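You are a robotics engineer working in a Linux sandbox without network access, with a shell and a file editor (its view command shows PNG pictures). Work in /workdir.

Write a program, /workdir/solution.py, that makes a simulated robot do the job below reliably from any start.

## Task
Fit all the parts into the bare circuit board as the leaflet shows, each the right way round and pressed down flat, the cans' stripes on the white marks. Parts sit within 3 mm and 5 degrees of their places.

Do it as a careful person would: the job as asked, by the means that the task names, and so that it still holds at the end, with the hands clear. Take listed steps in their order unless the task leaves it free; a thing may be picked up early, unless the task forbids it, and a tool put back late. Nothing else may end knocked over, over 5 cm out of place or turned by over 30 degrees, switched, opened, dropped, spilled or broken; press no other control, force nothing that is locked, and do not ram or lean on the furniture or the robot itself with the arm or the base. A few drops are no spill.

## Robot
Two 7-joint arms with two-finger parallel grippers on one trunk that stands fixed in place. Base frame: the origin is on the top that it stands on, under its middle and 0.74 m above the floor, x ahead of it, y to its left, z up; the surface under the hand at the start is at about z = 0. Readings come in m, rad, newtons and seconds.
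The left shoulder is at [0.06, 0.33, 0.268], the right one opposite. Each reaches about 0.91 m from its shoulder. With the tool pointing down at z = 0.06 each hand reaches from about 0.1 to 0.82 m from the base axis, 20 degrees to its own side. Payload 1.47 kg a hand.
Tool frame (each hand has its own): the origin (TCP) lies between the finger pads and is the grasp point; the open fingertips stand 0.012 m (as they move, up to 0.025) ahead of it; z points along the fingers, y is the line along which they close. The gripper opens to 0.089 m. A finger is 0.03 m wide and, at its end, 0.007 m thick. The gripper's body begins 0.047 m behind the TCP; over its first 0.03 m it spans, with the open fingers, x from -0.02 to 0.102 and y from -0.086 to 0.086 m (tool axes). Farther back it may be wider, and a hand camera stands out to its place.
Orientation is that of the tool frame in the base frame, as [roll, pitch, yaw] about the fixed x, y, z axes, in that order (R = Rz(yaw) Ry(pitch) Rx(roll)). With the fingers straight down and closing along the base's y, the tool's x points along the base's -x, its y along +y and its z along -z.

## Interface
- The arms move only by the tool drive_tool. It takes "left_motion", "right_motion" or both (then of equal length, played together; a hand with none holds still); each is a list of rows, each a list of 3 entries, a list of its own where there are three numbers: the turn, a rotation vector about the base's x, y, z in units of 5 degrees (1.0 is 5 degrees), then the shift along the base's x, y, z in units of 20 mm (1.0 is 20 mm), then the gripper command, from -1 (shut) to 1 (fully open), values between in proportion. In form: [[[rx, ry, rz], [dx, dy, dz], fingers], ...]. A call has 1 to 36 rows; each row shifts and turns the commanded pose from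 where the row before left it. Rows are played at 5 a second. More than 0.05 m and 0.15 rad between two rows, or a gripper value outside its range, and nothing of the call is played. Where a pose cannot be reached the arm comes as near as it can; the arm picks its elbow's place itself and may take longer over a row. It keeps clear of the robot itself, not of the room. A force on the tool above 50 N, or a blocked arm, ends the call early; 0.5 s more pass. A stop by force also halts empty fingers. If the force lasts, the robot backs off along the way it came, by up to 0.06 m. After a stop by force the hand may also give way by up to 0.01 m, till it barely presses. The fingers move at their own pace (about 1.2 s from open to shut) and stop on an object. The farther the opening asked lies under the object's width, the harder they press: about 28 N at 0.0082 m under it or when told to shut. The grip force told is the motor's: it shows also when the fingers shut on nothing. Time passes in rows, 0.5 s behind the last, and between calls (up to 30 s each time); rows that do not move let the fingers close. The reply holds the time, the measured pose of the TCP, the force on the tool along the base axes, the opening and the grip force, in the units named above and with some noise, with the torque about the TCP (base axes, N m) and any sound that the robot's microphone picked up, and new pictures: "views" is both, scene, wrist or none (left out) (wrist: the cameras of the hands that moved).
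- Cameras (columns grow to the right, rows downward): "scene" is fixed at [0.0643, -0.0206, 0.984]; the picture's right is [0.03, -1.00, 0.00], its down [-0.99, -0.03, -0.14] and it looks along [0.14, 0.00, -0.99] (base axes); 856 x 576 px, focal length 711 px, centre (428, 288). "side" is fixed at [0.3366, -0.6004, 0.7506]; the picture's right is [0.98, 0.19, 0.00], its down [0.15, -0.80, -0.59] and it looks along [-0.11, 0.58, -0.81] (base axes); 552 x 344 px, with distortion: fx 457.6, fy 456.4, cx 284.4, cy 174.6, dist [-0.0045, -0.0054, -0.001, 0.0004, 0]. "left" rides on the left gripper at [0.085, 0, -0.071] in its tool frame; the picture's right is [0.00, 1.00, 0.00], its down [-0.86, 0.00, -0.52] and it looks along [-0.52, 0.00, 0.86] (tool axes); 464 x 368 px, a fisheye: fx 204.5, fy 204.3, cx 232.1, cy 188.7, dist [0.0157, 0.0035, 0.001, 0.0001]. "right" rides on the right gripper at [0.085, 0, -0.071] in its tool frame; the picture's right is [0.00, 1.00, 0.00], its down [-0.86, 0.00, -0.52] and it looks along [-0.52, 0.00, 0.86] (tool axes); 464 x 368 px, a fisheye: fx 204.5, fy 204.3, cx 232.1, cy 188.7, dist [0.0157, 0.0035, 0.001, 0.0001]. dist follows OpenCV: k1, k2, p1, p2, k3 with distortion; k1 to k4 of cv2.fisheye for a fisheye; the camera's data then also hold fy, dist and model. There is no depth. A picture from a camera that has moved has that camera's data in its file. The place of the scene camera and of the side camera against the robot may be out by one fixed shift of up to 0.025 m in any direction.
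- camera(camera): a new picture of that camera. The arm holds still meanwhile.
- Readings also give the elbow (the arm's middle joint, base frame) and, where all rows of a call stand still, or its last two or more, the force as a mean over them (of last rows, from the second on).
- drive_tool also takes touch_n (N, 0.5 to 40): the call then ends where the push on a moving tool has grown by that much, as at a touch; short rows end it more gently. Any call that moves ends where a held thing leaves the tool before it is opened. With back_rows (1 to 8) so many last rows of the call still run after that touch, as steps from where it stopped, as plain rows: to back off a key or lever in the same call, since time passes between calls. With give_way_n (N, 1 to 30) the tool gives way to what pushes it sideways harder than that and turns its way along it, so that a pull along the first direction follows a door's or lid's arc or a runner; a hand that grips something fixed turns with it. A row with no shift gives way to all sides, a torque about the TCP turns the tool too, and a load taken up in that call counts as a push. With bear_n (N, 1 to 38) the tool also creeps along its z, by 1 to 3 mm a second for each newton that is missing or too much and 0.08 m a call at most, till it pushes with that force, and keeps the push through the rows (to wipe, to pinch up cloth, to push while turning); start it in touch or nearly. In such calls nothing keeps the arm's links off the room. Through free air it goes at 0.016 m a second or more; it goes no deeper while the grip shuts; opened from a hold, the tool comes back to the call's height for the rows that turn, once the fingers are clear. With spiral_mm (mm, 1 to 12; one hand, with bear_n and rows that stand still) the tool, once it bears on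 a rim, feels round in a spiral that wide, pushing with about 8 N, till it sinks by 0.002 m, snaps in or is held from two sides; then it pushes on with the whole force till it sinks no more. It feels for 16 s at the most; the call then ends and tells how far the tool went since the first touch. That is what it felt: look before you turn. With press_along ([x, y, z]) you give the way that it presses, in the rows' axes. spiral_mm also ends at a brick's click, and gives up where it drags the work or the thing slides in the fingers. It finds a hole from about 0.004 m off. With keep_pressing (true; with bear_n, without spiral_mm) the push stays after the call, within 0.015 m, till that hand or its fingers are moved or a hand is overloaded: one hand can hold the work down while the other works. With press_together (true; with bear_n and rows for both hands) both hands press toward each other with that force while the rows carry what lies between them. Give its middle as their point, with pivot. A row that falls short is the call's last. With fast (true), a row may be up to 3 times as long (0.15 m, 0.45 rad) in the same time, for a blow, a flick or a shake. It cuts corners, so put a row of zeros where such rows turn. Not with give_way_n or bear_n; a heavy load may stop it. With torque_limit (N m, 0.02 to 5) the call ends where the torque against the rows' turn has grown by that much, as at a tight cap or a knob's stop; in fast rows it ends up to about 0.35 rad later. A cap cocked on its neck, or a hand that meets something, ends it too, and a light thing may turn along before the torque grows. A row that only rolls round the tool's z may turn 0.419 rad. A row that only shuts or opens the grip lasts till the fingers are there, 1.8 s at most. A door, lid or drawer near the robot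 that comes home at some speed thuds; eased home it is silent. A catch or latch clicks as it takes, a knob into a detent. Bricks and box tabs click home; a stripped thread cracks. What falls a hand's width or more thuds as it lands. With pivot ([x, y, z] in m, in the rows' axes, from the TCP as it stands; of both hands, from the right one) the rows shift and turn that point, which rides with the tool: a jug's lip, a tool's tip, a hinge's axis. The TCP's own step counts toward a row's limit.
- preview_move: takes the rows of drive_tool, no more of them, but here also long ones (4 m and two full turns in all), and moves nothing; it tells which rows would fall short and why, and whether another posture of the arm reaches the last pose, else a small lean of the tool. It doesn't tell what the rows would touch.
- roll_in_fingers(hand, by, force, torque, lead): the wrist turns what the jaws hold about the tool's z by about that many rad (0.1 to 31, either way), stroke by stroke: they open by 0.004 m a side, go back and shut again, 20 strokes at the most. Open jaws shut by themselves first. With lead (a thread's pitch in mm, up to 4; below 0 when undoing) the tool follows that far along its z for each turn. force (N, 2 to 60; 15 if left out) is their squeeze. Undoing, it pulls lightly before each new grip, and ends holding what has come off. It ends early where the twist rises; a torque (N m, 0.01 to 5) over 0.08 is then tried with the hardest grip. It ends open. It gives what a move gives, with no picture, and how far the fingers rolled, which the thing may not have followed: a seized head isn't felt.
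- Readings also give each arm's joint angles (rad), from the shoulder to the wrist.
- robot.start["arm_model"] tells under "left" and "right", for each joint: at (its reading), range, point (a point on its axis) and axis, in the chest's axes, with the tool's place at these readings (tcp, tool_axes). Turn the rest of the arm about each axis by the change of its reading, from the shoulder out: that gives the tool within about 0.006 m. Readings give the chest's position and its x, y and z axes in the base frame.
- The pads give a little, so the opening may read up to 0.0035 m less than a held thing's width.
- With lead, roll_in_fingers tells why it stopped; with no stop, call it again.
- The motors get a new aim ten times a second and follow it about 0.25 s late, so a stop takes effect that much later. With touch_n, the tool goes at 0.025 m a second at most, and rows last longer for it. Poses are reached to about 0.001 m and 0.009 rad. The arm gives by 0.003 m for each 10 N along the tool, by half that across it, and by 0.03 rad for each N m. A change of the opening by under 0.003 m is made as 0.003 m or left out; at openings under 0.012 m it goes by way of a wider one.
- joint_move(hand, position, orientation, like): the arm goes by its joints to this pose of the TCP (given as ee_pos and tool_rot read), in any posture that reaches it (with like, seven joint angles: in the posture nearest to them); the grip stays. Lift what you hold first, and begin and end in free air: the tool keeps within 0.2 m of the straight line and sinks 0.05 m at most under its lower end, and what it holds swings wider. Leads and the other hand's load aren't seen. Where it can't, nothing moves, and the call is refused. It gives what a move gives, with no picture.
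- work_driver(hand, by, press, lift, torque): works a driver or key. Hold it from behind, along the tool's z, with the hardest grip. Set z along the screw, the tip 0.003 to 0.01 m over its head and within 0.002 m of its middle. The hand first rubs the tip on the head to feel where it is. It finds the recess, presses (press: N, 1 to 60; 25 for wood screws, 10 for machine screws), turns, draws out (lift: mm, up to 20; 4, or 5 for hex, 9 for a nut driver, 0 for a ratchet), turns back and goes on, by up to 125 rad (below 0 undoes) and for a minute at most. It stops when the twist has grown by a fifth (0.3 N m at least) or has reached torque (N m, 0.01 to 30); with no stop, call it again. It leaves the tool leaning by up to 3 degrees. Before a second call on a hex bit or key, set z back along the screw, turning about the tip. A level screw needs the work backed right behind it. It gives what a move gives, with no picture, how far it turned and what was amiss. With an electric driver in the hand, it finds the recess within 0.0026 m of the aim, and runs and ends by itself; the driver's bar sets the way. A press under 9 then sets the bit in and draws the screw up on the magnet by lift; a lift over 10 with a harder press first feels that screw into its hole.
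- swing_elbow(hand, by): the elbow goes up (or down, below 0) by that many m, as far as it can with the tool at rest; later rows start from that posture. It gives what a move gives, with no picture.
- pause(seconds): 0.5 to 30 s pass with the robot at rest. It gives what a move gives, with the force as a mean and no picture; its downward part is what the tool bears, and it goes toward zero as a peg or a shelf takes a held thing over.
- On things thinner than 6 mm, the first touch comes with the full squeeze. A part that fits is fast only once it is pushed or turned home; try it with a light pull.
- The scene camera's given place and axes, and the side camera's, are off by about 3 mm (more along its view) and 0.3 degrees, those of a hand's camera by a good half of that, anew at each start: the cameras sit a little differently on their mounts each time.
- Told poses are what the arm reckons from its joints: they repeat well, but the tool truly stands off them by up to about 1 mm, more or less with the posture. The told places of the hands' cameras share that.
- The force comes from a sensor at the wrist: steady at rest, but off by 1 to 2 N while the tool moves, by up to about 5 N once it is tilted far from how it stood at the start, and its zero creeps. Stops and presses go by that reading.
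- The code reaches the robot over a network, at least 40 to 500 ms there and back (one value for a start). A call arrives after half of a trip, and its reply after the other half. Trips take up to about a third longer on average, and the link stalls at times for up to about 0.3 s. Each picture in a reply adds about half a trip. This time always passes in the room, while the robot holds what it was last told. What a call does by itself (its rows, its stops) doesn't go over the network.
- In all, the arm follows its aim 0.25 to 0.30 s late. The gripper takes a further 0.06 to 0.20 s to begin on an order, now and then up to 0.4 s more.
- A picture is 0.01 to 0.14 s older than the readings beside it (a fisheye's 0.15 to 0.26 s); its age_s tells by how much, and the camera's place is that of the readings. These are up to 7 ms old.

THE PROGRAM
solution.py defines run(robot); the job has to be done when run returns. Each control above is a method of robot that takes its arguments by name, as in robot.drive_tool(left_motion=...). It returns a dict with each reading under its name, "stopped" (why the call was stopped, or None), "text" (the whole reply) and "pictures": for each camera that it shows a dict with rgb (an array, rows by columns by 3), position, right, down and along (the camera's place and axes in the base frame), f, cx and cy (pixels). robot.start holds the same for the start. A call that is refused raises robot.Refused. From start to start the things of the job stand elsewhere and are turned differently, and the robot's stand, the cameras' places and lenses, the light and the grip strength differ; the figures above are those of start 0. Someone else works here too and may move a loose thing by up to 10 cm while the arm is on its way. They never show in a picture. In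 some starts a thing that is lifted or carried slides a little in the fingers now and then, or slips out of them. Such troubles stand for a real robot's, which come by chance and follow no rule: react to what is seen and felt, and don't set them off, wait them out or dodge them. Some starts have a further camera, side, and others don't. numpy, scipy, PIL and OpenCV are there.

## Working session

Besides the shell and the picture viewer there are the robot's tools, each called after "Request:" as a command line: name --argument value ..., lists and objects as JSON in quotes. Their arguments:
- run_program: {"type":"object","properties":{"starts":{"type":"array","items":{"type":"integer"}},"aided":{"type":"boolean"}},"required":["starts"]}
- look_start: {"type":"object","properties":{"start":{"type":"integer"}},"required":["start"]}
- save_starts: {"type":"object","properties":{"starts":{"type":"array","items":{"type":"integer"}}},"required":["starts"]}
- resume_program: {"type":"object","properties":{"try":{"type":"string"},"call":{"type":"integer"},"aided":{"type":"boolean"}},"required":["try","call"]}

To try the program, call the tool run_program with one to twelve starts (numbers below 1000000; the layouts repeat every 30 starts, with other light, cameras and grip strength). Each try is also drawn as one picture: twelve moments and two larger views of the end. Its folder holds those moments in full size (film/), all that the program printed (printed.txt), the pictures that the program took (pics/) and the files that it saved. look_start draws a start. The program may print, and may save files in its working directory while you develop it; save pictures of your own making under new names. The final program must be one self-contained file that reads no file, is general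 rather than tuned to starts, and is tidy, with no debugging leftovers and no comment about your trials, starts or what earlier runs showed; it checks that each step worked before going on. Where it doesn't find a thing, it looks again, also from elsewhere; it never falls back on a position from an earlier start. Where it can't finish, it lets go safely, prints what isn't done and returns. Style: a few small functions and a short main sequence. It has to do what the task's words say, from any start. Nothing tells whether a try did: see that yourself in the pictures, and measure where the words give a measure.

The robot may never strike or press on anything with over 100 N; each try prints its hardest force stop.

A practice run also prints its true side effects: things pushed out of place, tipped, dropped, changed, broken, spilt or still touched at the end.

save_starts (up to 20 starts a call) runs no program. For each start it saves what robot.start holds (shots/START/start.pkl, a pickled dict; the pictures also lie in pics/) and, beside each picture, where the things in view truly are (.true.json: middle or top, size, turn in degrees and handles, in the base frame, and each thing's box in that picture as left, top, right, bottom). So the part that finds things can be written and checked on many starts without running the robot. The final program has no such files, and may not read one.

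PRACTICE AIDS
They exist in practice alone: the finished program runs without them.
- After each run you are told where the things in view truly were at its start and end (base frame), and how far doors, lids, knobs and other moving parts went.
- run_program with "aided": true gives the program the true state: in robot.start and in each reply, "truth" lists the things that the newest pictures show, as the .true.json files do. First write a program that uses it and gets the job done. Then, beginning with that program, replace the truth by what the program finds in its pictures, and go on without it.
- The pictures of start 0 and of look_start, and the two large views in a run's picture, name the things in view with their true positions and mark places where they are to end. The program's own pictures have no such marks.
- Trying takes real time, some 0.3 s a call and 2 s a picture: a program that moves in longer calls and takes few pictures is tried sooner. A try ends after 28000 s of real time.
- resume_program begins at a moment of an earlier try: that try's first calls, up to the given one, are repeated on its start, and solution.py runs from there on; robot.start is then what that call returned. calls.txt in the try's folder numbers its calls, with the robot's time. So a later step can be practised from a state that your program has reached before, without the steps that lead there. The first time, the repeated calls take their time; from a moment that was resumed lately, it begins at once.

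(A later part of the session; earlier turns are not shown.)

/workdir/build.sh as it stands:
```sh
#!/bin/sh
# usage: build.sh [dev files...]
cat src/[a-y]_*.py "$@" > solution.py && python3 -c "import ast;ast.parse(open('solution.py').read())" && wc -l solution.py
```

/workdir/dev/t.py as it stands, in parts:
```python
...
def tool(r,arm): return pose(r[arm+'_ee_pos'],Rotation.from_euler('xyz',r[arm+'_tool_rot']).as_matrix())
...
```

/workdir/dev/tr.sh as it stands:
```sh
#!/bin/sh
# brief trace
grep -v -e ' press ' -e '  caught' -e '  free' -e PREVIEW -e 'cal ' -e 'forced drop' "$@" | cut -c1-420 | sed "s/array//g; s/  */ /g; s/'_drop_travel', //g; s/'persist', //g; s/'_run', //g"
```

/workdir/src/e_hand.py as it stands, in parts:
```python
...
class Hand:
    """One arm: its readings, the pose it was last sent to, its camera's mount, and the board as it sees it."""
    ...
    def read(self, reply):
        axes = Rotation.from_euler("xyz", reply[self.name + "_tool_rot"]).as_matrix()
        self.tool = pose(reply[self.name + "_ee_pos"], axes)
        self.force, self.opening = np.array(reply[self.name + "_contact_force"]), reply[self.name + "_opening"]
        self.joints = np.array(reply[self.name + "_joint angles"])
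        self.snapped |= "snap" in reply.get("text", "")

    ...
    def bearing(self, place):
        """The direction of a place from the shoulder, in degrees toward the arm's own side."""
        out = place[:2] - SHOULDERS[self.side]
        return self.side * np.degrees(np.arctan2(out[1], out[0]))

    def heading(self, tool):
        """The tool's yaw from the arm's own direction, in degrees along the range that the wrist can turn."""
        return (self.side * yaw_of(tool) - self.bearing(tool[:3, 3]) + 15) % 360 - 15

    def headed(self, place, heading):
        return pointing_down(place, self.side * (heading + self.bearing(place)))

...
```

Request:
run_program --starts '[1,27,10,13,17,19,22,26]' --aided true

```text
start 1: the program ran to its end; ended at 1738 s after 915 calls; force stops 1, the hardest at 50 N; side effects: none; picture: runs/039_start1/film.png
truly, at the start (base frame, m): round buzzer middle [0.198, 0.163, 0.016], turned -90.0 degrees; blue relay middle [0.198, -0.223, 0.019], turned -90.0 degrees; green terminal connector middle [0.198, 0.287, 0.02], turned -90.0 degrees; small transformer middle [0.198, 0.225, 0.02], turned -90.0 degrees; red film capacitor middle [0.198, -0.285, 0.021], turned -90.0 degrees; red film capacitor middle [0.198, -0.347, 0.021], turned -90.0 degrees; orange blade fuse middle [0.26, 0.287, 0.017], turned -90.0 degrees; orange blade fuse middle [0.26, 0.225, 0.017], turned -90.0 degrees; black can capacitor middle [0.322, 0.287, 0.024], turned -90.0 degrees; black can capacitor middle [0.322, 0.225, 0.024], turned -90.0 degrees; black can capacitor middle [0.26, 0.163, 0.024], turned -90.0 degrees; green control card middle [0.259, -0.223, 0.025], turned -90.0 degrees; heat sink middle [0.323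, -0.232, 0.03], turned -90.0 degrees; heat sink middle [0.323, -0.338, 0.03], turned -90.0 degrees; copper ring inductor middle [0.26, -0.291, 0.03], turned -90.0 degrees; brown can capacitor middle [0.26, -0.347, 0.031], turned -90.0 degrees
truly, at the end (base frame, m): round buzzer middle [0.217, -0.004, 0.022], turned -90.0 degrees; blue relay middle [0.207, -0.112, 0.025], turned -90.0 degrees; green terminal connector middle [0.207, 0.054, 0.026], turned -90.0 degrees; small transformer middle [0.207, 0.022, 0.026], turned -90.0 degrees; red film capacitor middle [0.226, -0.076, 0.027], turned -90.0 degrees; red film capacitor middle [0.203, -0.076, 0.027], turned -90.0 degrees; orange blade fuse middle [0.204, 0.228, 0.016], turned -180.0 degrees; orange blade fuse middle [0.279, 0.054, 0.031], turned -90.0 degrees; black can capacitor middle [0.237, 0.022, 0.03], turned -90.0 degrees; black can capacitor middle [0.261, 0.022, 0.03], turned -90.0 degrees; black can capacitor middle [0.285, 0.022, 0.03], turned -90.0 degrees; green control card middle [0.202, -0.034, 0.031], turned -90.0 degrees; heat sink middle [0.289, -0.094, 0.036], turned -90.0 degrees; heat sink middle [0.289, -0.026, 0.037], turned -90.0 degrees; copper ring inductor middle [0.249, -0.114, 0.036], turned -90.0 degrees; brown can capacitor middle [0.256, -0.076, 0.038], turned -90.0 degrees
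T2: forced drop
F2: forced drop
F2: the fingers did not close on the part as planned
F2: the part has to be laid in the open first
F2: the right arm could not change its posture
F2: the right arm could not change its posture
F2: the right arm could not change its posture
F2: the right arm could not change its posture
F2: the right arm could not change its posture
C1: the right arm could not change its posture
C1: the right arm could not change its posture
C1: the right arm could not change its posture
C4: forced drop
tilts 15 {'C6': 2, 'C4': 2}
T2:1drop F1:3top F2:0drop C2:2 C4:1drop cpu 229

start 27: the program ran to its end; ended at 2139 s after 1132 calls; force stops 1, the hardest at 64 N; side effects: none; picture: runs/039_start27/film.png
truly, at the start (base frame, m): round buzzer middle [0.198, 0.163, 0.016], turned -90.0 degrees; blue relay middle [0.198, -0.223, 0.019], turned -90.0 degrees; green terminal connector middle [0.198, 0.287, 0.02], turned -90.0 degrees; small transformer middle [0.198, 0.225, 0.02], turned -90.0 degrees; red film capacitor middle [0.198, -0.285, 0.021], turned -90.0 degrees; red film capacitor middle [0.198, -0.347, 0.021], turned -90.0 degrees; orange blade fuse middle [0.26, 0.287, 0.017], turned -90.0 degrees; orange blade fuse middle [0.26, 0.225, 0.017], turned -90.0 degrees; black can capacitor middle [0.322, 0.287, 0.024], turned -90.0 degrees; black can capacitor middle [0.322, 0.225, 0.024], turned -90.0 degrees; black can capacitor middle [0.26, 0.163, 0.024], turned -90.0 degrees; green control card middle [0.259, -0.223, 0.025], turned -90.0 degrees; heat sink middle [0.323, -0.232, 0.03], turned -90.0 degrees; heat sink middle [0.323, -0.338, 0.03], turned -90.0 degrees; copper ring inductor middle [0.26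, -0.291, 0.03], turned -90.0 degrees; brown can capacitor middle [0.26, -0.347, 0.031], turned -90.0 degrees
truly, at the end (base frame, m): round buzzer middle [0.217, -0.004, 0.022], turned -90.0 degrees; blue relay middle [0.207, -0.112, 0.025], turned -90.0 degrees; green terminal connector middle [0.207, 0.054, 0.026], turned -90.0 degrees; small transformer middle [0.207, 0.022, 0.026], turned -90.0 degrees; red film capacitor middle [0.226, -0.076, 0.027], turned -90.0 degrees; red film capacitor middle [0.203, -0.076, 0.027], turned -90.0 degrees; orange blade fuse middle [0.253, 0.054, 0.031], turned -90.0 degrees; orange blade fuse middle [0.279, 0.054, 0.032], turned 90.0 degrees; black can capacitor middle [0.237, 0.022, 0.03], turned -90.0 degrees; black can capacitor middle [0.261, 0.022, 0.03], turned -90.0 degrees; black can capacitor middle [0.285, 0.022, 0.03], turned -90.0 degrees; green control card middle [0.202, -0.034, 0.031], turned -90.0 degrees; heat sink middle [0.289, -0.094, 0.036], turned -90.0 degrees; heat sink middle [0.289, -0.026, 0.036], turned -90.0 degrees; copper ring inductor middle [0.249, -0.114, 0.036], turned -90.0 degrees; brown can capacitor middle [0.255, -0.076, 0.037], turned -90.0 degrees
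J1: forced drop
J1: the part has to be laid in the open first
J1: the part has to be laid in the open first
F1: forced drop
F1: the right hand did not get where it was sent
F1: the part has to be laid in the open first
Q1: forced drop
Q1: the part has to be laid in the open first
tilts 16 {'F1': 3}
J1:2drop F1:1drop F2:1top Q1:1drop cpu 577

start 10: the program ran to its end; ended at 1239 s after 793 calls; force stops 0; side effects: none; picture: runs/039_start10/film.png
truly, at the start (base frame, m): round buzzer middle [0.198, 0.163, 0.016], turned -90.0 degrees; blue relay middle [0.198, -0.223, 0.019], turned -90.0 degrees; green terminal connector middle [0.198, 0.287, 0.02], turned -90.0 degrees; small transformer middle [0.198, 0.225, 0.02], turned -90.0 degrees; red film capacitor middle [0.198, -0.285, 0.021], turned -90.0 degrees; red film capacitor middle [0.198, -0.347, 0.021], turned -90.0 degrees; orange blade fuse middle [0.26, 0.287, 0.017], turned -90.0 degrees; orange blade fuse middle [0.26, 0.225, 0.017], turned -90.0 degrees; black can capacitor middle [0.322, 0.287, 0.024], turned -90.0 degrees; black can capacitor middle [0.322, 0.225, 0.024], turned -90.0 degrees; black can capacitor middle [0.26, 0.163, 0.024], turned -90.0 degrees; green control card middle [0.259, -0.223, 0.025], turned -90.0 degrees; heat sink middle [0.323, -0.232, 0.03], turned -90.0 degrees; heat sink middle [0.323, -0.338, 0.03], turned -90.0 degrees; copper ring inductor middle [0.26, -0.291, 0.03], turned -90.0 degrees; brown can capacitor middle [0.26, -0.347, 0.031], turned -90.0 degrees
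truly, at the end (base frame, m): round buzzer middle [0.217, -0.004, 0.023], turned -90.0 degrees; blue relay middle [0.207, -0.112, 0.025], turned -90.0 degrees; green terminal connector middle [0.207, 0.054, 0.026], turned -90.0 degrees; small transformer middle [0.207, 0.022, 0.026], turned -90.0 degrees; red film capacitor middle [0.226, -0.076, 0.027], turned 90.0 degrees; red film capacitor middle [0.203, -0.076, 0.027], turned -90.0 degrees; orange blade fuse middle [0.253, 0.054, 0.031], turned -90.0 degrees; orange blade fuse middle [0.279, 0.054, 0.032], turned -90.0 degrees; black can capacitor middle [0.237, 0.022, 0.03], turned -90.0 degrees; black can capacitor middle [0.261, 0.022, 0.03], turned -90.0 degrees; black can capacitor middle [0.285, 0.022, 0.03], turned -90.0 degrees; green control card middle [0.202, -0.034, 0.031], turned -90.0 degrees; heat sink middle [0.289, -0.094, 0.036], turned -90.0 degrees; heat sink middle [0.289, -0.026, 0.036], turned -90.0 degrees; copper ring inductor middle [0.249, -0.114, 0.036], turned -90.0 degrees; brown can capacitor middle [0.255, -0.076, 0.037], turned -90.0 degrees
C5: forced drop
U1: forced drop
tilts 16 {'C5': 2, 'F1': 2}
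C5:5drop U1:2drop cpu 122

start 13: the program ran to its end; ended at 2590 s after 1161 calls; force stops 1, the hardest at 50 N; side effects: none; picture: runs/039_start13/film.png
truly, at the start (base frame, m): round buzzer middle [0.198, 0.163, 0.016], turned -90.0 degrees; blue relay middle [0.198, -0.223, 0.019], turned -90.0 degrees; green terminal connector middle [0.198, 0.287, 0.02], turned -90.0 degrees; small transformer middle [0.198, 0.225, 0.02], turned -90.0 degrees; red film capacitor middle [0.198, -0.285, 0.021], turned -90.0 degrees; red film capacitor middle [0.198, -0.347, 0.021], turned -90.0 degrees; orange blade fuse middle [0.26, 0.287, 0.017], turned -90.0 degrees; orange blade fuse middle [0.26, 0.225, 0.017], turned -90.0 degrees; black can capacitor middle [0.322, 0.287, 0.024], turned -90.0 degrees; black can capacitor middle [0.322, 0.225, 0.024], turned -90.0 degrees; black can capacitor middle [0.26, 0.163, 0.024], turned -90.0 degrees; green control card middle [0.259, -0.223, 0.025], turned -90.0 degrees; heat sink middle [0.323, -0.232, 0.03], turned -90.0 degrees; heat sink middle [0.323, -0.338, 0.03], turned -90.0 degrees; copper ring inductor middle [0.26, -0.291, 0.03], turned -90.0 degrees; brown can capacitor middle [0.26, -0.347, 0.031], turned -90.0 degrees
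truly, at the end (base frame, m): round buzzer middle [0.298, -0.24, 0.02], turned -92.0 degrees; blue relay middle [0.207, -0.112, 0.025], turned -90.0 degrees; green terminal connector middle [0.207, 0.054, 0.026], turned -90.0 degrees; small transformer middle [0.207, 0.022, 0.027], turned -90.0 degrees; red film capacitor middle [0.203, -0.076, 0.027], turned -90.0 degrees; red film capacitor middle [0.226, -0.076, 0.027], turned -90.0 degrees; orange blade fuse middle [0.253, 0.054, 0.031], turned -90.0 degrees; orange blade fuse middle [0.279, 0.054, 0.031], turned 90.0 degrees; black can capacitor middle [0.237, 0.022, 0.031], turned -90.0 degrees; black can capacitor middle [0.261, 0.022, 0.031], turned -90.0 degrees; black can capacitor middle [0.285, 0.022, 0.031], turned -90.0 degrees; green control card middle [0.202, -0.034, 0.031], turned -90.0 degrees; heat sink middle [0.289, -0.094, 0.036], turned -90.0 degrees; heat sink middle [0.289, -0.026, 0.036], turned -90.0 degrees; copper ring inductor middle [0.249, -0.114, 0.036], turned -90.0 degrees; brown can capacitor middle [0.254, -0.077, 0.038], turned -90.0 degrees
BZ: forced drop
BZ: the part has to be laid in the open first
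BZ: the part has to be laid in the open first
BZ: the part has to be laid in the open first
BZ: the part has to be laid in the open first
BZ: the part has to be laid in the open first
BZ: the part has to be laid in the open first
BZ: the part has to be laid in the open first
F1: forced drop
L1: forced drop
L1: the left hand did not get where it was sent
L1: the part has to be laid in the open first
tilts 15 {'C4': 2}
BZ:0drop F1:1drop,top L1:1drop cpu 486

start 17: the program ran to its end; ended at 1552 s after 883 calls; force stops 0; side effects: none; picture: runs/039_start17/film.png
truly, at the start (base frame, m): round buzzer middle [0.198, 0.163, 0.016], turned -90.0 degrees; blue relay middle [0.198, -0.223, 0.019], turned -90.0 degrees; green terminal connector middle [0.198, 0.287, 0.02], turned -90.0 degrees; small transformer middle [0.198, 0.225, 0.02], turned -90.0 degrees; red film capacitor middle [0.198, -0.285, 0.021], turned -90.0 degrees; red film capacitor middle [0.198, -0.347, 0.021], turned -90.0 degrees; orange blade fuse middle [0.26, 0.287, 0.017], turned -90.0 degrees; orange blade fuse middle [0.26, 0.225, 0.017], turned -90.0 degrees; black can capacitor middle [0.322, 0.287, 0.024], turned -90.0 degrees; black can capacitor middle [0.322, 0.225, 0.024], turned -90.0 degrees; black can capacitor middle [0.26, 0.163, 0.024], turned -90.0 degrees; green control card middle [0.259, -0.223, 0.025], turned -90.0 degrees; heat sink middle [0.323, -0.232, 0.03], turned -90.0 degrees; heat sink middle [0.323, -0.338, 0.03], turned -90.0 degrees; copper ring inductor middle [0.26, -0.291, 0.03], turned -90.0 degrees; brown can capacitor middle [0.26, -0.347, 0.031], turned -90.0 degrees
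truly, at the end (base frame, m): round buzzer middle [0.217, -0.004, 0.022], turned -90.0 degrees; blue relay middle [0.207, -0.112, 0.025], turned -90.0 degrees; green terminal connector middle [0.207, 0.054, 0.026], turned -90.0 degrees; small transformer middle [0.207, 0.022, 0.026], turned -90.0 degrees; red film capacitor middle [0.226, -0.076, 0.027], turned -90.0 degrees; red film capacitor middle [0.203, -0.076, 0.027], turned -90.0 degrees; orange blade fuse middle [0.253, 0.054, 0.031], turned -90.0 degrees; orange blade fuse middle [0.279, 0.054, 0.031], turned -90.0 degrees; black can capacitor middle [0.237, 0.022, 0.03], turned -90.0 degrees; black can capacitor middle [0.261, 0.022, 0.03], turned -90.0 degrees; black can capacitor middle [0.285, 0.022, 0.031], turned -90.0 degrees; green control card middle [0.202, -0.034, 0.031], turned -90.0 degrees; heat sink middle [0.289, -0.094, 0.037], turned -90.0 degrees; heat sink middle [0.289, -0.026, 0.036], turned -90.0 degrees; copper ring inductor middle [0.249, -0.114, 0.036], turned -90.0 degrees; brown can capacitor middle [0.255, -0.076, 0.037], turned -90.0 degrees
K1: forced drop
C2: forced drop
T1: forced drop
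tilts 16 {'Q2': 2}
K1:1drop F1:2top F2:2top C2:1drop T1:2drop cpu 211

start 19: the program ran to its end; ended at 1916 s after 926 calls; force stops 0; side effects: none; picture: runs/039_start19/film.png
truly, at the start (base frame, m): round buzzer middle [0.198, 0.163, 0.016], turned -90.0 degrees; blue relay middle [0.198, -0.223, 0.019], turned -90.0 degrees; green terminal connector middle [0.198, 0.287, 0.02], turned -90.0 degrees; small transformer middle [0.198, 0.225, 0.02], turned -90.0 degrees; red film capacitor middle [0.198, -0.285, 0.021], turned -90.0 degrees; red film capacitor middle [0.198, -0.347, 0.021], turned -90.0 degrees; orange blade fuse middle [0.26, 0.287, 0.017], turned -90.0 degrees; orange blade fuse middle [0.26, 0.225, 0.017], turned -90.0 degrees; black can capacitor middle [0.322, 0.287, 0.024], turned -90.0 degrees; black can capacitor middle [0.322, 0.225, 0.024], turned -90.0 degrees; black can capacitor middle [0.26, 0.163, 0.024], turned -90.0 degrees; green control card middle [0.259, -0.223, 0.025], turned -90.0 degrees; heat sink middle [0.323, -0.232, 0.03], turned -90.0 degrees; heat sink middle [0.323, -0.338, 0.03], turned -90.0 degrees; copper ring inductor middle [0.26, -0.291, 0.03], turned -90.0 degrees; brown can capacitor middle [0.26, -0.347, 0.031], turned -90.0 degrees
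truly, at the end (base frame, m): round buzzer middle [0.217, -0.004, 0.022], turned -90.0 degrees; blue relay middle [0.207, -0.112, 0.025], turned -90.0 degrees; green terminal connector middle [0.207, 0.054, 0.026], turned -90.0 degrees; small transformer middle [0.207, 0.022, 0.026], turned -90.0 degrees; red film capacitor middle [0.226, -0.076, 0.027], turned -90.0 degrees; red film capacitor middle [0.203, -0.076, 0.027], turned 90.0 degrees; orange blade fuse middle [0.253, 0.054, 0.031], turned -90.0 degrees; orange blade fuse middle [0.279, 0.054, 0.031], turned -90.0 degrees; black can capacitor middle [0.237, 0.022, 0.03], turned -90.0 degrees; black can capacitor middle [0.261, 0.022, 0.03], turned -90.0 degrees; black can capacitor middle [0.285, 0.022, 0.031], turned -90.0 degrees; green control card middle [0.202, -0.034, 0.032], turned -90.0 degrees; heat sink middle [0.289, -0.094, 0.036], turned -90.0 degrees; heat sink middle [0.289, -0.026, 0.036], turned -90.0 degrees; copper ring inductor middle [0.249, -0.114, 0.036], turned -90.0 degrees; brown can capacitor middle [0.255, -0.076, 0.037], turned -90.0 degrees
C6: forced drop
C6: the part has to be laid in the open first
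U1: forced drop
Q2: forced drop
Q2: the part has to be laid in the open first
tilts 16 {}
C6:2drop U1:2drop Q2:1drop cpu 547

start 22: the program ran to its end; ended at 1712 s after 953 calls; force stops 1, the hardest at 50 N; side effects: none; picture: runs/039_start22/film.png
truly, at the start (base frame, m): round buzzer middle [0.198, 0.163, 0.016], turned -90.0 degrees; blue relay middle [0.198, -0.223, 0.019], turned -90.0 degrees; green terminal connector middle [0.198, 0.287, 0.02], turned -90.0 degrees; small transformer middle [0.198, 0.225, 0.02], turned -90.0 degrees; red film capacitor middle [0.198, -0.285, 0.021], turned -90.0 degrees; red film capacitor middle [0.198, -0.347, 0.021], turned -90.0 degrees; orange blade fuse middle [0.26, 0.287, 0.017], turned -90.0 degrees; orange blade fuse middle [0.26, 0.225, 0.017], turned -90.0 degrees; black can capacitor middle [0.322, 0.287, 0.024], turned -90.0 degrees; black can capacitor middle [0.322, 0.225, 0.024], turned -90.0 degrees; black can capacitor middle [0.26, 0.163, 0.024], turned -90.0 degrees; green control card middle [0.259, -0.223, 0.025], turned -90.0 degrees; heat sink middle [0.323, -0.232, 0.03], turned -90.0 degrees; heat sink middle [0.323, -0.338, 0.03], turned -90.0 degrees; copper ring inductor middle [0.26, -0.291, 0.03], turned -90.0 degrees; brown can capacitor middle [0.26, -0.347, 0.031], turned -90.0 degrees
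truly, at the end (base frame, m): round buzzer middle [0.217, -0.004, 0.022], turned -90.0 degrees; blue relay middle [0.207, -0.112, 0.025], turned -90.0 degrees; green terminal connector middle [0.207, 0.054, 0.027], turned -90.0 degrees; small transformer middle [0.207, 0.022, 0.026], turned -90.0 degrees; red film capacitor middle [0.226, -0.076, 0.028], turned -90.0 degrees; red film capacitor middle [0.203, -0.076, 0.027], turned -90.0 degrees; orange blade fuse middle [0.253, 0.054, 0.031], turned -90.0 degrees; orange blade fuse middle [0.279, 0.054, 0.031], turned -90.0 degrees; black can capacitor middle [0.237, 0.022, 0.03], turned -90.0 degrees; black can capacitor middle [0.261, 0.022, 0.03], turned -90.0 degrees; black can capacitor middle [0.285, 0.022, 0.03], turned -90.0 degrees; green control card middle [0.202, -0.034, 0.031], turned -90.0 degrees; heat sink middle [0.289, -0.094, 0.036], turned -90.0 degrees; heat sink middle [0.289, -0.026, 0.036], turned -90.0 degrees; copper ring inductor middle [0.249, -0.114, 0.036], turned -90.0 degrees; brown can capacitor middle [0.255, -0.076, 0.037], turned -90.0 degrees
J1: forced drop
C1: forced drop
C1: the part has to be laid in the open first
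C3: forced drop
C3: the part has to be laid in the open first
tilts 16 {'C1': 2}
J1:1drop F1:2top C1:1drop,swing C3:1drop cpu 225

start 26: the program ran to its end; ended at 2320 s after 1229 calls; force stops 1, the hardest at 50 N; side effects: none; picture: runs/039_start26/film.png
truly, at the start (base frame, m): round buzzer middle [0.198, 0.163, 0.016], turned -90.0 degrees; blue relay middle [0.198, -0.223, 0.019], turned -90.0 degrees; green terminal connector middle [0.198, 0.287, 0.02], turned -90.0 degrees; small transformer middle [0.198, 0.225, 0.02], turned -90.0 degrees; red film capacitor middle [0.198, -0.285, 0.021], turned -90.0 degrees; red film capacitor middle [0.198, -0.347, 0.021], turned -90.0 degrees; orange blade fuse middle [0.26, 0.287, 0.017], turned -90.0 degrees; orange blade fuse middle [0.26, 0.225, 0.017], turned -90.0 degrees; black can capacitor middle [0.322, 0.287, 0.024], turned -90.0 degrees; black can capacitor middle [0.322, 0.225, 0.024], turned -90.0 degrees; black can capacitor middle [0.26, 0.163, 0.024], turned -90.0 degrees; green control card middle [0.259, -0.223, 0.025], turned -90.0 degrees; heat sink middle [0.323, -0.232, 0.03], turned -90.0 degrees; heat sink middle [0.323, -0.338, 0.03], turned -90.0 degrees; copper ring inductor middle [0.26, -0.291, 0.03], turned -90.0 degrees; brown can capacitor middle [0.26, -0.347, 0.031], turned -90.0 degrees
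truly, at the end (base frame, m): round buzzer middle [0.217, -0.004, 0.022], turned -90.0 degrees; blue relay middle [0.207, -0.112, 0.025], turned -90.0 degrees; green terminal connector middle [0.207, 0.054, 0.026], turned -90.0 degrees; small transformer middle [0.207, 0.022, 0.027], turned -90.0 degrees; red film capacitor middle [0.226, -0.076, 0.027], turned -90.0 degrees; red film capacitor middle [0.203, -0.076, 0.027], turned -90.0 degrees; orange blade fuse middle [0.253, 0.054, 0.031], turned -90.0 degrees; orange blade fuse middle [0.279, 0.054, 0.031], turned -90.0 degrees; black can capacitor middle [0.237, 0.022, 0.03], turned -90.0 degrees; black can capacitor middle [0.261, 0.022, 0.03], turned -90.0 degrees; black can capacitor middle [0.285, 0.022, 0.03], turned -90.0 degrees; green control card middle [0.202, -0.034, 0.031], turned -90.0 degrees; heat sink middle [0.289, -0.094, 0.036], turned -90.0 degrees; heat sink middle [0.289, -0.026, 0.036], turned -90.0 degrees; copper ring inductor middle [0.249, -0.114, 0.036], turned -90.0 degrees; brown can capacitor middle [0.255, -0.076, 0.037], turned -90.0 degrees
BZ: forced drop
BZ: the part was not heard to go home
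T2: forced drop
T2: the part has to be laid in the open first
Q1: forced drop
tilts 16 {}
BZ:26drop,top T2:1drop Q1:1drop cpu 373
```

```bash
cd /workdir; awk '/===== F2/,/===== C2/' runs/039_start1/trace.txt | dev/tr.sh | cut -c1-400 | head -32; echo; grep -h -B2 -A2 "STOPPED.*50\|STOPPED.*overl\|STOPPED.* N" runs/039_start{1,27,13,22,26}/trace.txt | cut -c1-330
```

```text
[ 731] ===== F2 call 412
[ 731] choose right [(0.08, 'r', 252, 19, '*'), (0.11, 'r', 252, 19), (0.14, 'r', 72, 19)] 0.08
[ 744] confirm [259.4 288.1 14.2][0. 0. 0.1] -> [259.7 286.8 14.6][-0. -0. 0.1]
[ 755] closed 19.0 19.3 [ 0.3 0. -0.3] [ 0.3 -0.1 0.2] 
[ 760] DROPPED at [252.9 54.8 129.9]
[ 782] spots [[269.0, 106.0, 2.0]]
[ 823] lying 6 1.03 (([269.1, 105.9, 4.3]), 'z', ([-72.4, 1. , -69. ]), 'x', ([ -8.8, -99.3, 7.8])) [('orange blade', -93.0, 87, [266.0, 106.0, 2.0])]
[ 823] choose right [(2.01, 'r', 154, 17, '*'), (2.02, 'l', 136, 17), (2.07, 'r', 155, 17)] 2.01
[ 872] TROUBLE the fingers did not close on the part as planned [(([270.4, 109.4, 27.4]), ([0.1, 0.1, 0. ])), (([271. , 110. , 29.7]), ([ 0.4, -0.3, 5. ])), 0.0] [] ['fit', 'take_lying', 'pick_up', 'close_on']
[ 920] lying 6 0.90 (([266.5, 106. , 2.6]), 'z', ([99.8, -3.1, 5. ]), 'x', ([ -3.1, -100. , -0. ])) [('orange blade', -91.0, 87, [263.0, 106.0, 2.0])]
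[ 920] choose right [(1.56, 'r', 157, 19, '*'), (1.59, 'l', 136, 19), (1.62, 'r', 157, 19)] 1.56
[ 965] STOPPED 501 stopped in row 9 (right hand): the force on the tool changed by as much as was asked; the commanded pose now lies on the row's line, as far along as t
[ 967] closed 18.5 18.7 [-0.3 0. -0.5] [-0.5 0.5 0.6] flat
[ 968] TROUBLE the part has to be laid in the open first [] ['fit', 'take_lying']
[ 968] choose right [(0.0, 'r', 255, 19, '*'), (0.0, 'r', 166, 19), (0.0, 'r', 253, 19)] 0.0
[ 974] TROUBLE the right hand did not get where it was sent [('[ 45.4 -106.4 39.8][ 0. -0.2 78.9]', ([206.5, 228. , 90.6]), 255, ([ 3.1, -1. , -1.6, 2. , -1. , 1.3, 0.5]), ['right hand out of reach, approached as far as the arm can: row 6 (row 6: joint 1 at its end (1 is at the shoulder); short by 0.008 m and 0.105 rad)', "right joints allow a turn about the tool's z of: [2.618, -3.491]", 'stops s
[ 975] REFUSED joint_move it found no way there; nothing moved
[ 975] TROUBLE the right arm could not change its posture [] ['free_hands', 'lay_down', 'travel', 'swing_to']
[ 975] choose right [(0.0, 'r', 255, 19), (0.0, 'r', 166, 19), (0.0, 'r', 253, 19, '*')] 0.0
[ 980] TROUBLE the right hand did not get where it was sent [('[ 15.1 -122.8 139.5][ 0.4 -0.6 70.9]', ([236.5, 258. , 90.6]), 253, ([ 3.1, -0.7, -1.6, 1.9, -0.7, 1.3, 0.5]), ['right hand out of reach, approached as far as the arm can: row 4 (row 4: joint 1 at its end (1 is at the shoulder); short by 0.018 m and 0.14 rad)', "right joints allow a turn about the tool's z of: [2.618, -3.491]", 'stops 
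[ 981] REFUSED joint_move it found no way there; nothing moved
[ 981] TROUBLE the right arm could not change its posture [] ['free_hands', 'lay_down', 'travel', 'swing_to']
[ 981] choose right [(0.0, 'r', 255, 19), (0.0, 'r', 166, 19), (0.0, 'r', 253, 19)] 0.0
[ 986] TROUBLE the right hand did not get where it was sent [('[ 24. -122.5 149.9][ 0.5 -0.1 -19.6]', ([230.2, 258.3, 90.6]), 164, ([ 3.1, -0.7, -1.6, 1.8, -0.7, 1.3, 0.4]), ['right hand out of reach, approached as far as the arm can: row 3 (row 3: joint 1 at its end (1 is at the shoulder); short by 0.033 m and 0.07 rad)', "right joints allow a turn about the tool's z of: [2.618, -3.491]", 'stops 
[ 987] REFUSED joint_move it found no way there; nothing moved
[ 987] TROUBLE the right arm could not change its posture [] ['free_hands', 'lay_down', 'travel', 'swing_to']
[ 987] choose right [(0.0, 'r', 255, 19), (0.0, 'r', 166, 19), (0.0, 'r', 253, 19)] 0.0
[ 992] TROUBLE the right hand did not get where it was sent [('[ 49.3 -121.8 149.8][ 0.3 -0.5 69.9]', ([206.5, 258. , 90.6]), 256, ([ 3.1, -0.7, -1.6, 1.8, -0.7, 1.3, 0.4]), ['right hand out of reach, approached as far as the arm can: row 3 (row 3: joint 1 at its end (1 is at the shoulder); short by 0.018 m and 0.122 rad)', "right joints allow a turn about the tool's z of: [2.618, -3.491]", 'stops
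[ 993] REFUSED joint_move it found no way there; nothing moved
[ 993] TROUBLE the right arm could not change its posture [] ['free_hands', 'lay_down', 'travel', 'swing_to']
[ 993] choose right [(0.0, 'r', 255, 19), (0.0, 'r', 166, 19), (0.0, 'r', 253, 19)] 0.02
[ 998] TROUBLE the right hand did not get where it was sent [('[ 49.7 -150.8 149.7][ 0.5 -0.9 69.2]', ([206.5, 288. , 90.6]), 257, ([ 3.1, -0.6, -1.6, 1.8, -0.7, 1.3, 0.4]), ['right hand out of reach, approached as far as the arm can: row 3 (row 3: joint 1 at its end (1 is at the shoulder); short by 0.021 m and 0.122 rad)', "right joints allow a turn about the tool's z of: [2.618, -3.491]", 'stops

[ 704]  press 39  [ 1.6  0.2 -2. ][ 0.1 -0.1 -0.1] -2.0/28
[ 707]   caught [-0.5  0.7  0.1] [  4.  -14.7 -20.7]
[ 730] STOPPED 411 stopped in row 1 (right hand): the force on the tool passed its limit at 50 N (the readings are from after the stop); the commanded pose is now the me
[ 730]  press 39 SNAP top 9.4/0 7.7/-0 5.0/0 2.9/0 1.9/3 1.8/8 1.7/12 1.7/14 1.6/17 1.5/23 1.4/26 -1.3/2
[ 731] ===== F2 call 412
--
[ 920] lying 6 0.90 (array([266.5, 106. ,   2.6]), 'z', array([99.8, -3.1,  5. ]), 'x', array([  -3.1, -100. ,   -0. ])) [('orange blade', -91.0, 87, [263.0, 106.0, 2.0])]
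[ 920] choose right [(1.56, 'r', 157, 19, '*'), (1.59, 'l', 136, 19), (1.62, 'r', 157, 19)] 1.56
[ 965] STOPPED 501 stopped in row 9 (right hand): the force on the tool changed by as much as was asked; the commanded pose now lies on the row's line, as far along as t
[ 967] closed 18.5 18.7 [-0.3  0.  -0.5] [-0.5  0.5  0.6] flat
[ 968] TROUBLE the part has to be laid in the open first  [] ['_run', 'persist', 'fit', 'take_lying']
--
[1404]  press 39  [ 0.6  0.5 -1.5][ 0.3  0.1 -0.1] 3.3/24 2.0/24 0.2/24 -1.5/26
[1406]   caught [ 0.2 -0.2  0.1] [ -1.5  -2.6 -12.7]
[1427] STOPPED 749 stopped in row 1 (right hand): the force on the tool passed its limit at 64 N (the readings are from after the stop); the commanded pose is now the me
[1427]  press 39 SNAP top 9.6/0 7.4/0 4.9/-0 2.4/0 2.0/3 1.9/8 1.8/12 1.8/15 1.7/21 1.6/24 1.6/27 1.5/30 -1.3/2
[1428] ===== C1 call 750
--
[1538]  press 39  [ 0.7 -0.3 -3.3][-0.2 -0.2  0. ] 3.1/24 2.6/24 0.7/25 -1.3/24 -3.3/25
[1541]   caught [-0.4 -0.1  0.1] [  4.6  -3.8 -11.3]
[1566] STOPPED 688 stopped in row 1 (left hand): the force on the tool passed its limit at 50 N (the readings are from after the stop); the commanded pose is now the mea
[1566]  press 39 SNAP top 10.0/0 8.1/0 6.2/0 2.9/0 2.5/4 2.3/9 2.3/12 2.2/17 2.1/21 2.1/24 1.8/30 -0.9/2
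[1567] ===== F2 call 689
--
[ 623]  press 39  [ 1.7 -0.1 -0.1][ 0.2  0.  -0. ] 1.8/22 1.4/26 -0.1/28
[ 625]   caught [-0.5  0.9 -0. ] [  4.3 -15.2 -20.4]
[ 644] STOPPED 392 stopped in row 1 (right hand): the force on the tool passed its limit at 50 N (the readings are from after the stop); the commanded pose is now the me
[ 644]  press 39 SNAP top 9.1/-0 6.9/0 4.8/-0 3.2/2 3.1/7 3.0/10 2.7/14 2.6/20 2.5/22 2.5/26 2.3/29 0.1/0
[ 645] ===== F2 call 393
--
[ 782]   caught [1.  2.1 0. ] [-2.2 -4.5 -8.1]
[ 803]  press 39  top 9.4/-0 6.7/-0 5.1/2 5.1/8 5.0/11 4.9/16 4.8/23 4.7/26 4.7/30 4.7/34 4.6/41
[ 804] STOPPED 473 stopped in row 2 (left hand): the force on the tool passed its limit at 50 N (the readings are from after the stop); the commanded pose is now the mea
[ 804] TROUBLE the part was not heard to go home  [] ['_run', 'persist', 'fit', 'insert']
[ 830] spots [[197.0, -4.0, 23.0]]
```

```bash
cd /workdir && awk '/===== BZ/,/===== J1/' runs/039_start13/trace.txt | dev/tr.sh | grep -v STOPPED | cut -c1-250 | head -50
```

```text
[ 202] ===== BZ call 110
[ 215] choose right [(0.01, 'r', 164, 12, '*'), (0.1, 'l', 140, 12), (0.16, 'r', 344, 12)] 0.01
[ 225] confirm [198.1 163.1 14.1][ 0. 0. -0.1] -> [198.3 161.8 15.1][-0. -0. -0.1]
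[ 237] closed 12.0 12.1 [1.2 0. 0.4] [0. 0. 0.1] 
[ 241] heard: thud
[ 241] DROPPED at [216.7 -6.8 130.7]
[ 262] spots [[138.0, 6.0, 5.0]]
[ 317] lying 6 1.51 (([137.8, 7.6, 4.4]), 'z', ([ -0., 0., -100.]), 'x', ([ 6.4, 99.8, 0. ])) [('round buzzer', -86.0, 180, [138.0, 8.0, 8.0])]
[ 351] choose right [(1.21, 'r', 261, 12, '*'), (1.22, 'l', 253, 12), (1.27, 'r', 261, 12)] 1.21
[ 372] closed 12.0 12.1 [-0.5 0. -1.8] [-0.3 0.3 0.2] flat
[ 374] TROUBLE the part has to be laid in the open first [] ['fit', 'take_lying']
[ 374] choose right [(0.7, 'r', 244, 12), (0.7, 'r', 241, 12), (0.85, 'r', 330, 12)] 0.9
[ 394] laid [163.1 8.5 130.9]
[ 453] lying 6 1.40 (([252.5, 9. , 25.3]), 'z', ([ -0., -0., -100.]), 'x', ([ -0., -100., 0.])) [('round buzzer', -83.0, 140, [243.0, 10.0, 35.0])]
[ 453] choose right [(1.23, 'r', 150, 12, '*'), (1.23, 'r', 240, 12), (1.23, 'r', 60, 12)] 1.23
[ 497] closed 12.0 11.5 [-0.1 0. -1.8] [0. 0. 0.6] flat
[ 498] TROUBLE the part has to be laid in the open first [] ['fit', 'take_lying']
[ 498] choose right [(0.7, 'r', 244, 12), (0.7, 'r', 241, 12), (0.85, 'r', 330, 12)] 0.9
[ 520] laid [164.2 -31.9 130.1]
[ 565] lying 6 1.36 (([254.3, -32.5, 25.4]), 'z', ([ 0., -0., -100.]), 'x', ([-99.6, 9.4, -0. ])) [('round buzzer', 159.0, 180, [255.0, -31.0, 28.0])]
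[ 565] choose right [(1.23, 'r', 152, 12, '*'), (1.23, 'r', 62, 12), (1.23, 'r', 242, 12)] 1.23
[ 603] closed 12.0 11.5 [ 0.2 0. -1.7] [-0.4 0.1 0.2] flat
[ 605] TROUBLE the part has to be laid in the open first [] ['fit', 'take_lying']
[ 605] choose right [(0.7, 'r', 244, 12), (0.7, 'r', 241, 12), (0.85, 'r', 330, 12)] 1.0
[ 623] laid [244.9 8.7 130.1]
[ 662] lying 6 1.45 (([245.2, 8.2, 25.7]), 'z', ([ 0., -0., -100.]), 'x', ([-16.1, -98.7, 0. ])) [('round buzzer', -105.0, 180, [245.0, 9.0, 28.0])]
[ 662] choose right [(1.22, 'r', 161, 12, '*'), (1.22, 'r', 251, 12), (1.22, 'r', 71, 12)] 1.22
[ 706] closed 12.0 12.1 [-0.1 0. -2. ] [-0.4 0.3 0.6] flat
[ 708] TROUBLE the part has to be laid in the open first [] ['fit', 'take_lying']
[ 708] choose right [(0.7, 'r', 244, 12), (0.7, 'r', 241, 12), (0.85, 'r', 330, 12)] 1.0
[ 726] laid [244.8 9.3 129.9]
[ 777] lying 6 1.42 (([245.3, 9.1, 25.5]), 'z', ([ 0., -0., -100.]), 'x', ([-99.5, 9.7, -0. ])) [('round buzzer', 173.0, 180, [246.0, 10.0, 28.0])]
[ 818] choose left [(1.23, 'r', 157, 12), (1.23, 'r', 67, 12), (1.23, 'r', 247, 12)] 1.24
[ 834] closed 12.0 12.1 [-0.4 0. -0.7] [0.2 0.5 0. ] flat
[ 835] TROUBLE the part has to be laid in the open first [] ['fit', 'take_lying']
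[ 835] choose left [(0.7, 'l', 242, 12), (0.7, 'l', 245, 12), (0.85, 'l', 331, 12)] 1.0
[ 855] laid [243.6 -29.5 129.7]
[ 900] lying 6 1.44 (([243.8, -30.7, 25.3]), 'z', ([ 0., -0., -100.]), 'x', ([-20.8, -97.8, 0. ])) [('round buzzer', 89.0, 180, [244.0, -30.0, 28.0])]
[ 900] choose right [(1.23, 'r', 160, 12, '*'), (1.23, 'r', 250, 12), (1.23, 'r', 70, 12)] 1.23
[ 943] closed 12.0 11.5 [ 0.2 0. -1.8] [-0.3 0.4 0.7] flat
[ 944] TROUBLE the part has to be laid in the open first [] ['fit', 'take_lying']
[ 944] choose right [(0.7, 'r', 244, 12), (0.7, 'r', 241, 12), (0.85, 'r', 330, 12)] 1.0
[ 964] laid [244.4 -31.1 131.2]
[1007] lying 6 1.41 (([245.2, -30.7, 25.2]), 'z', ([ 0., -0., -100.]), 'x', ([96.2, 27.4, 0. ])) [('round buzzer', 11.0, 180, [245.0, -30.0, 28.0])]
[1007] choose right [(1.24, 'r', 132, 12, '*'), (1.24, 'r', 222, 12), (1.24, 'r', 42, 12)] 1.24
[1050] closed 12.0 12.1 [-0.8 0. -1.8] [-0.4 0.5 0.7] flat
[1052] TROUBLE the part has to be laid in the open first [] ['fit', 'take_lying']
[1052] ===== J1 call 434
```

```bash
cd /workdir && grep -n -m3 -B6 "joint_move" runs/039_start1/calls.txt | head -5; sed -n '500,516p' runs/039_start1/calls.txt | cut -c1-200; awk '/===== C1/,/===== C2/' runs/039_start1/trace.txt | dev/tr.sh | cut -c1-330 | head -22; grep -h -B3 swung runs/03[789]*/trace.txt | grep -v choose | cut -c1-230 | head -20; grep -c "REFUSED joint" runs/03[2-9]*/trace.txt | grep -v ":0"
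```

```text
35-35 54.5 s preview_move
36-36 57.6 s drive_tool
37-37 59.0 s drive_tool
38-38 59.4 s camera
39-39 63.6 s drive_tool
500 962.7 s drive_tool
501 965.4 s drive_tool
502 967.0 s drive_tool
503 968.4 s drive_tool
504 971.5 s preview_move
505 973.5 s drive_tool
506 975.0 s drive_tool
507 978.2 s preview_move
508 979.9 s drive_tool
509 981.0 s drive_tool
510 984.4 s preview_move
511 985.8 s drive_tool
512 986.8 s drive_tool
513 990.3 s preview_move
514 991.8 s drive_tool
515 992.8 s drive_tool
516 996.3 s preview_move
[ 999] ===== C1 call 523
[ 999] choose right [(0.0, 'r', 255, 19), (0.0, 'r', 166, 19), (0.0, 'r', 253, 19)] 0.02
[1004] TROUBLE the right hand did not get where it was sent [('[ 20.3 -153. 150.9][ 0.7 -0.1 69.2]', ([236.5, 288. , 90.6]), 254, ([ 3.1, -0.7, -1.6, 1.8, -0.7, 1.3, 0.4]), ['right hand out of reach, approached as far as the arm can: row 3 (row 3: joint 1 at its end (1 is at the shoulder); short by 0.023 m and 0.14 rad)', "right
[1005] REFUSED joint_move it found no way there; nothing moved
[1005] TROUBLE the right arm could not change its posture [] ['free_hands', 'lay_down', 'travel', 'swing_to']
[1005] choose right [(0.0, 'r', 255, 19), (0.0, 'r', 166, 19), (0.0, 'r', 253, 19)] 0.07
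[1014] TROUBLE the right hand did not get where it was sent [('[ 32.4 -100.5 37.1][ -0.3 -19.8 -0.3]', ([219.2, 222. , 93.4]), 74, ([ 3.1, -1. , -1.6, 2. , -1.1, 1.4, -1.3]), ['right hand out of reach, approached as far as the arm can: row 26 (row 26: joint 1 at its end (1 is at the shoulder); short by 0.027 m and 0.0 rad)', "ri
[1016] REFUSED joint_move it found no way there; nothing moved
[1016] TROUBLE the right arm could not change its posture [] ['free_hands', 'lay_down', 'travel', 'swing_to']
[1016] choose right [(0.0, 'r', 255, 19), (0.0, 'r', 166, 19), (0.0, 'r', 253, 19)] 0.07
[1021] TROUBLE the right hand did not get where it was sent [('[ 41.9 -74.3 126.5][-16.7 -12.9 72.3]', ([200.2, 209.1, 93.4]), 165, ([ 3.1, -0.6, -1.6, 1.9, -0.7, 1.3, -1.2]), ['right hand out of reach, approached as far as the arm can: row 5 (row 5: joint 1 at its end (1 is at the shoulder); short by 0.01 m and 0.105 rad)', "ri
[1022] REFUSED joint_move it found no way there; nothing moved
[1022] TROUBLE the right arm could not change its posture [] ['free_hands', 'lay_down', 'travel', 'swing_to']
[1022] choose right [(0.0, 'r', 255, 19), (0.0, 'r', 166, 19), (0.0, 'r', 253, 19)] 0.07
[1046] laid [173.8 227.5 107.5]
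[1048] TROUBLE the right hand did not get where it was sent [('[-156.9 777.3 -188.1][ 22.3 -10.3 -128.3]', ([ 330., -550., 300.]), 11, ([ 1.4, 0.4, 0.1, 1.8, -0.5, 0.9, 1.8]), ['right hand out of reach, approached as far as the arm can: row 1 (row 1: the arm would meet the other arm; short by 0.019 m and 0.0 rad)', "right joints
[1056] choose left [(0.14, 'r', 68, 16), (0.15, 'l', 40, 16, '*'), (0.44, 'r', 248, 16)] 0.15
[1062] confirm [259.4 163.2 14.2][0. 0. 0.1] -> [259.5 163.7 14.2][0. 0. 0.1]
[1073] closed 16.0 16.0 [ 0.8 0. -0.8] [-0.3 0.6 -0.3] 
[1079] roll [ 0.3 -0. 0.2][ 0. 0. -0.6] [('black can ca', -90.0, 1, [286.0, 21.0, 60.0])]
[1100] ===== C2 call 578
[ 747] PREVIEW right hand would fall short: row 3, 4, 5 (row 3: joint 1 at its end (1 is at the shoulder); short by 0.065 m and 0.593 rad; another posture of the arm reaches the last pose)
[ 752] TROUBLE the right hand did not get where it was sent  [('[ 46.3 -44.5  60.3][ -0.1   0.1 -33.2]', array([194.9, 164.2,  69.3]), 75, array([ 3.1, -1. , -1.6,  2. , -1. ,  1.3, -0.7]), ['right hand out of reach, approached as
[ 757] swung right [ 1.3  0.1  0.1  1.9 -0.   1.2 -1.8]
--
[ 695] TROUBLE the part slipped out of the fingers  [] ['insert', 'catches', 'approach', 'travel', 'move', 'drive']
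[ 718] spots [[257.0, -222.0, 28.0], [189.0, 142.0, -1.0], [285.0, -51.0, 20.0]]
[ 730] TROUBLE the left hand did not get where it was sent  [('[ 7.7 99.4 40.1][-0.2 -0.2  5.9]', array([ 257.3, -222.4,   90. ]), 35, array([ 3.1, -1. , -1.6,  2. , -1. ,  1.3, -1.8]), ['left hand out of reach, approached as far 
[ 735] swung left [ 0.8  0.3  0.5  1.7 -0.1  1.2 -2.4]
--
[2289] lying 6 1.24 (array([250.9,  -1.2,  42.5]), 'z', array([ 17.3, -68.8, -70.5]), 'x', array([ 59.4, -49.7,  63.2])) [('black can ca', -90.0, 0, [237.0, 22.0, 30.0]), ('black can ca', -90.0, 1, [261.0, 22.0, 31.0]), ('brown ca
[2345] TROUBLE the left hand did not get where it was sent  [('[  9.3 -30.2  31.8][-29.1  -7.2   0.7]', array([258.7, -32.6,  99.8]), -15, array([ 3.1, -1.1, -1.6,  1.9, -1. ,  1.6, -2.7]), ['left hand out of reach, approached as 
[2349] swung left [ 1.  -0.2  0.1  2.2  0.   1.1 -2.5]
--
[ 816] PREVIEW right hand would fall short: row 3, 4, 5 (row 3: joint 1 at its end (1 is at the shoulder); short by 0.068 m and 1.152 rad; another posture of the arm reaches the last pose)
[ 822] TROUBLE the right hand did not get where it was sent  [('[ 53.1 -43.1  39.4][  0.3   0.  -66.9]', array([205.2, 165.1,  91. ]), 74, array([ 3.1, -1.1, -1.6,  2. , -1.1,  1.4, -0.1]), ['right hand out of reach, approached as
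[ 827] swung right [ 1.3  0.1  0.   1.8 -0.   1.2 -1.9]
runs/039_start1/trace.txt:8
```

```bash
cd /workdir && cat > /tmp/x.py <<'E'
def run(robot):
    np.set_printoptions(precision=2,suppress=True,linewidth=200)
    class R:
        start=dict(robot.start,pictures={'right':robot.camera(camera='right')['pictures']['right']});Refused=robot.Refused
        def __getattr__(s,n): return getattr(robot,n)
    h=Hand(R(),'right',-1);h.asked=0;T0,J0=h.tool,h.joints.tolist();print(T0[:3,3],h.heading(T0),h.joints)
    def jm(tool,like):
        try: r=robot.joint_move(hand='right',position=tool[:3,3].tolist(),orientation=Rotation.from_matrix(tool[:3,:3]).as_euler('xyz').tolist(),like=like)
        except robot.Refused as e: return str(e)[:30]
        h.read(r);h.aim=h.tool;return h.joints
    for place in ([.2,.2,.24],[.2,.2,.32],[.25,.12,.24],[.27,0,.24],[.27,0,.32],[.33,-.2,.3]):
        for hd in (255,175,100):
            p=np.array(place);like=np.radians([-11-h.bearing(p),0,0,130,0,60,hd-175]).tolist()
            r=jm(h.headed(p,hd),like);print(place,hd,r,end=' ')
            if not isinstance(r,str):
                b=jm(T0,J0);print('back',b,end='')
                if isinstance(b,str): return
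            print()
E
./build.sh /tmp/x.py
```

```text
1580 solution.py
```

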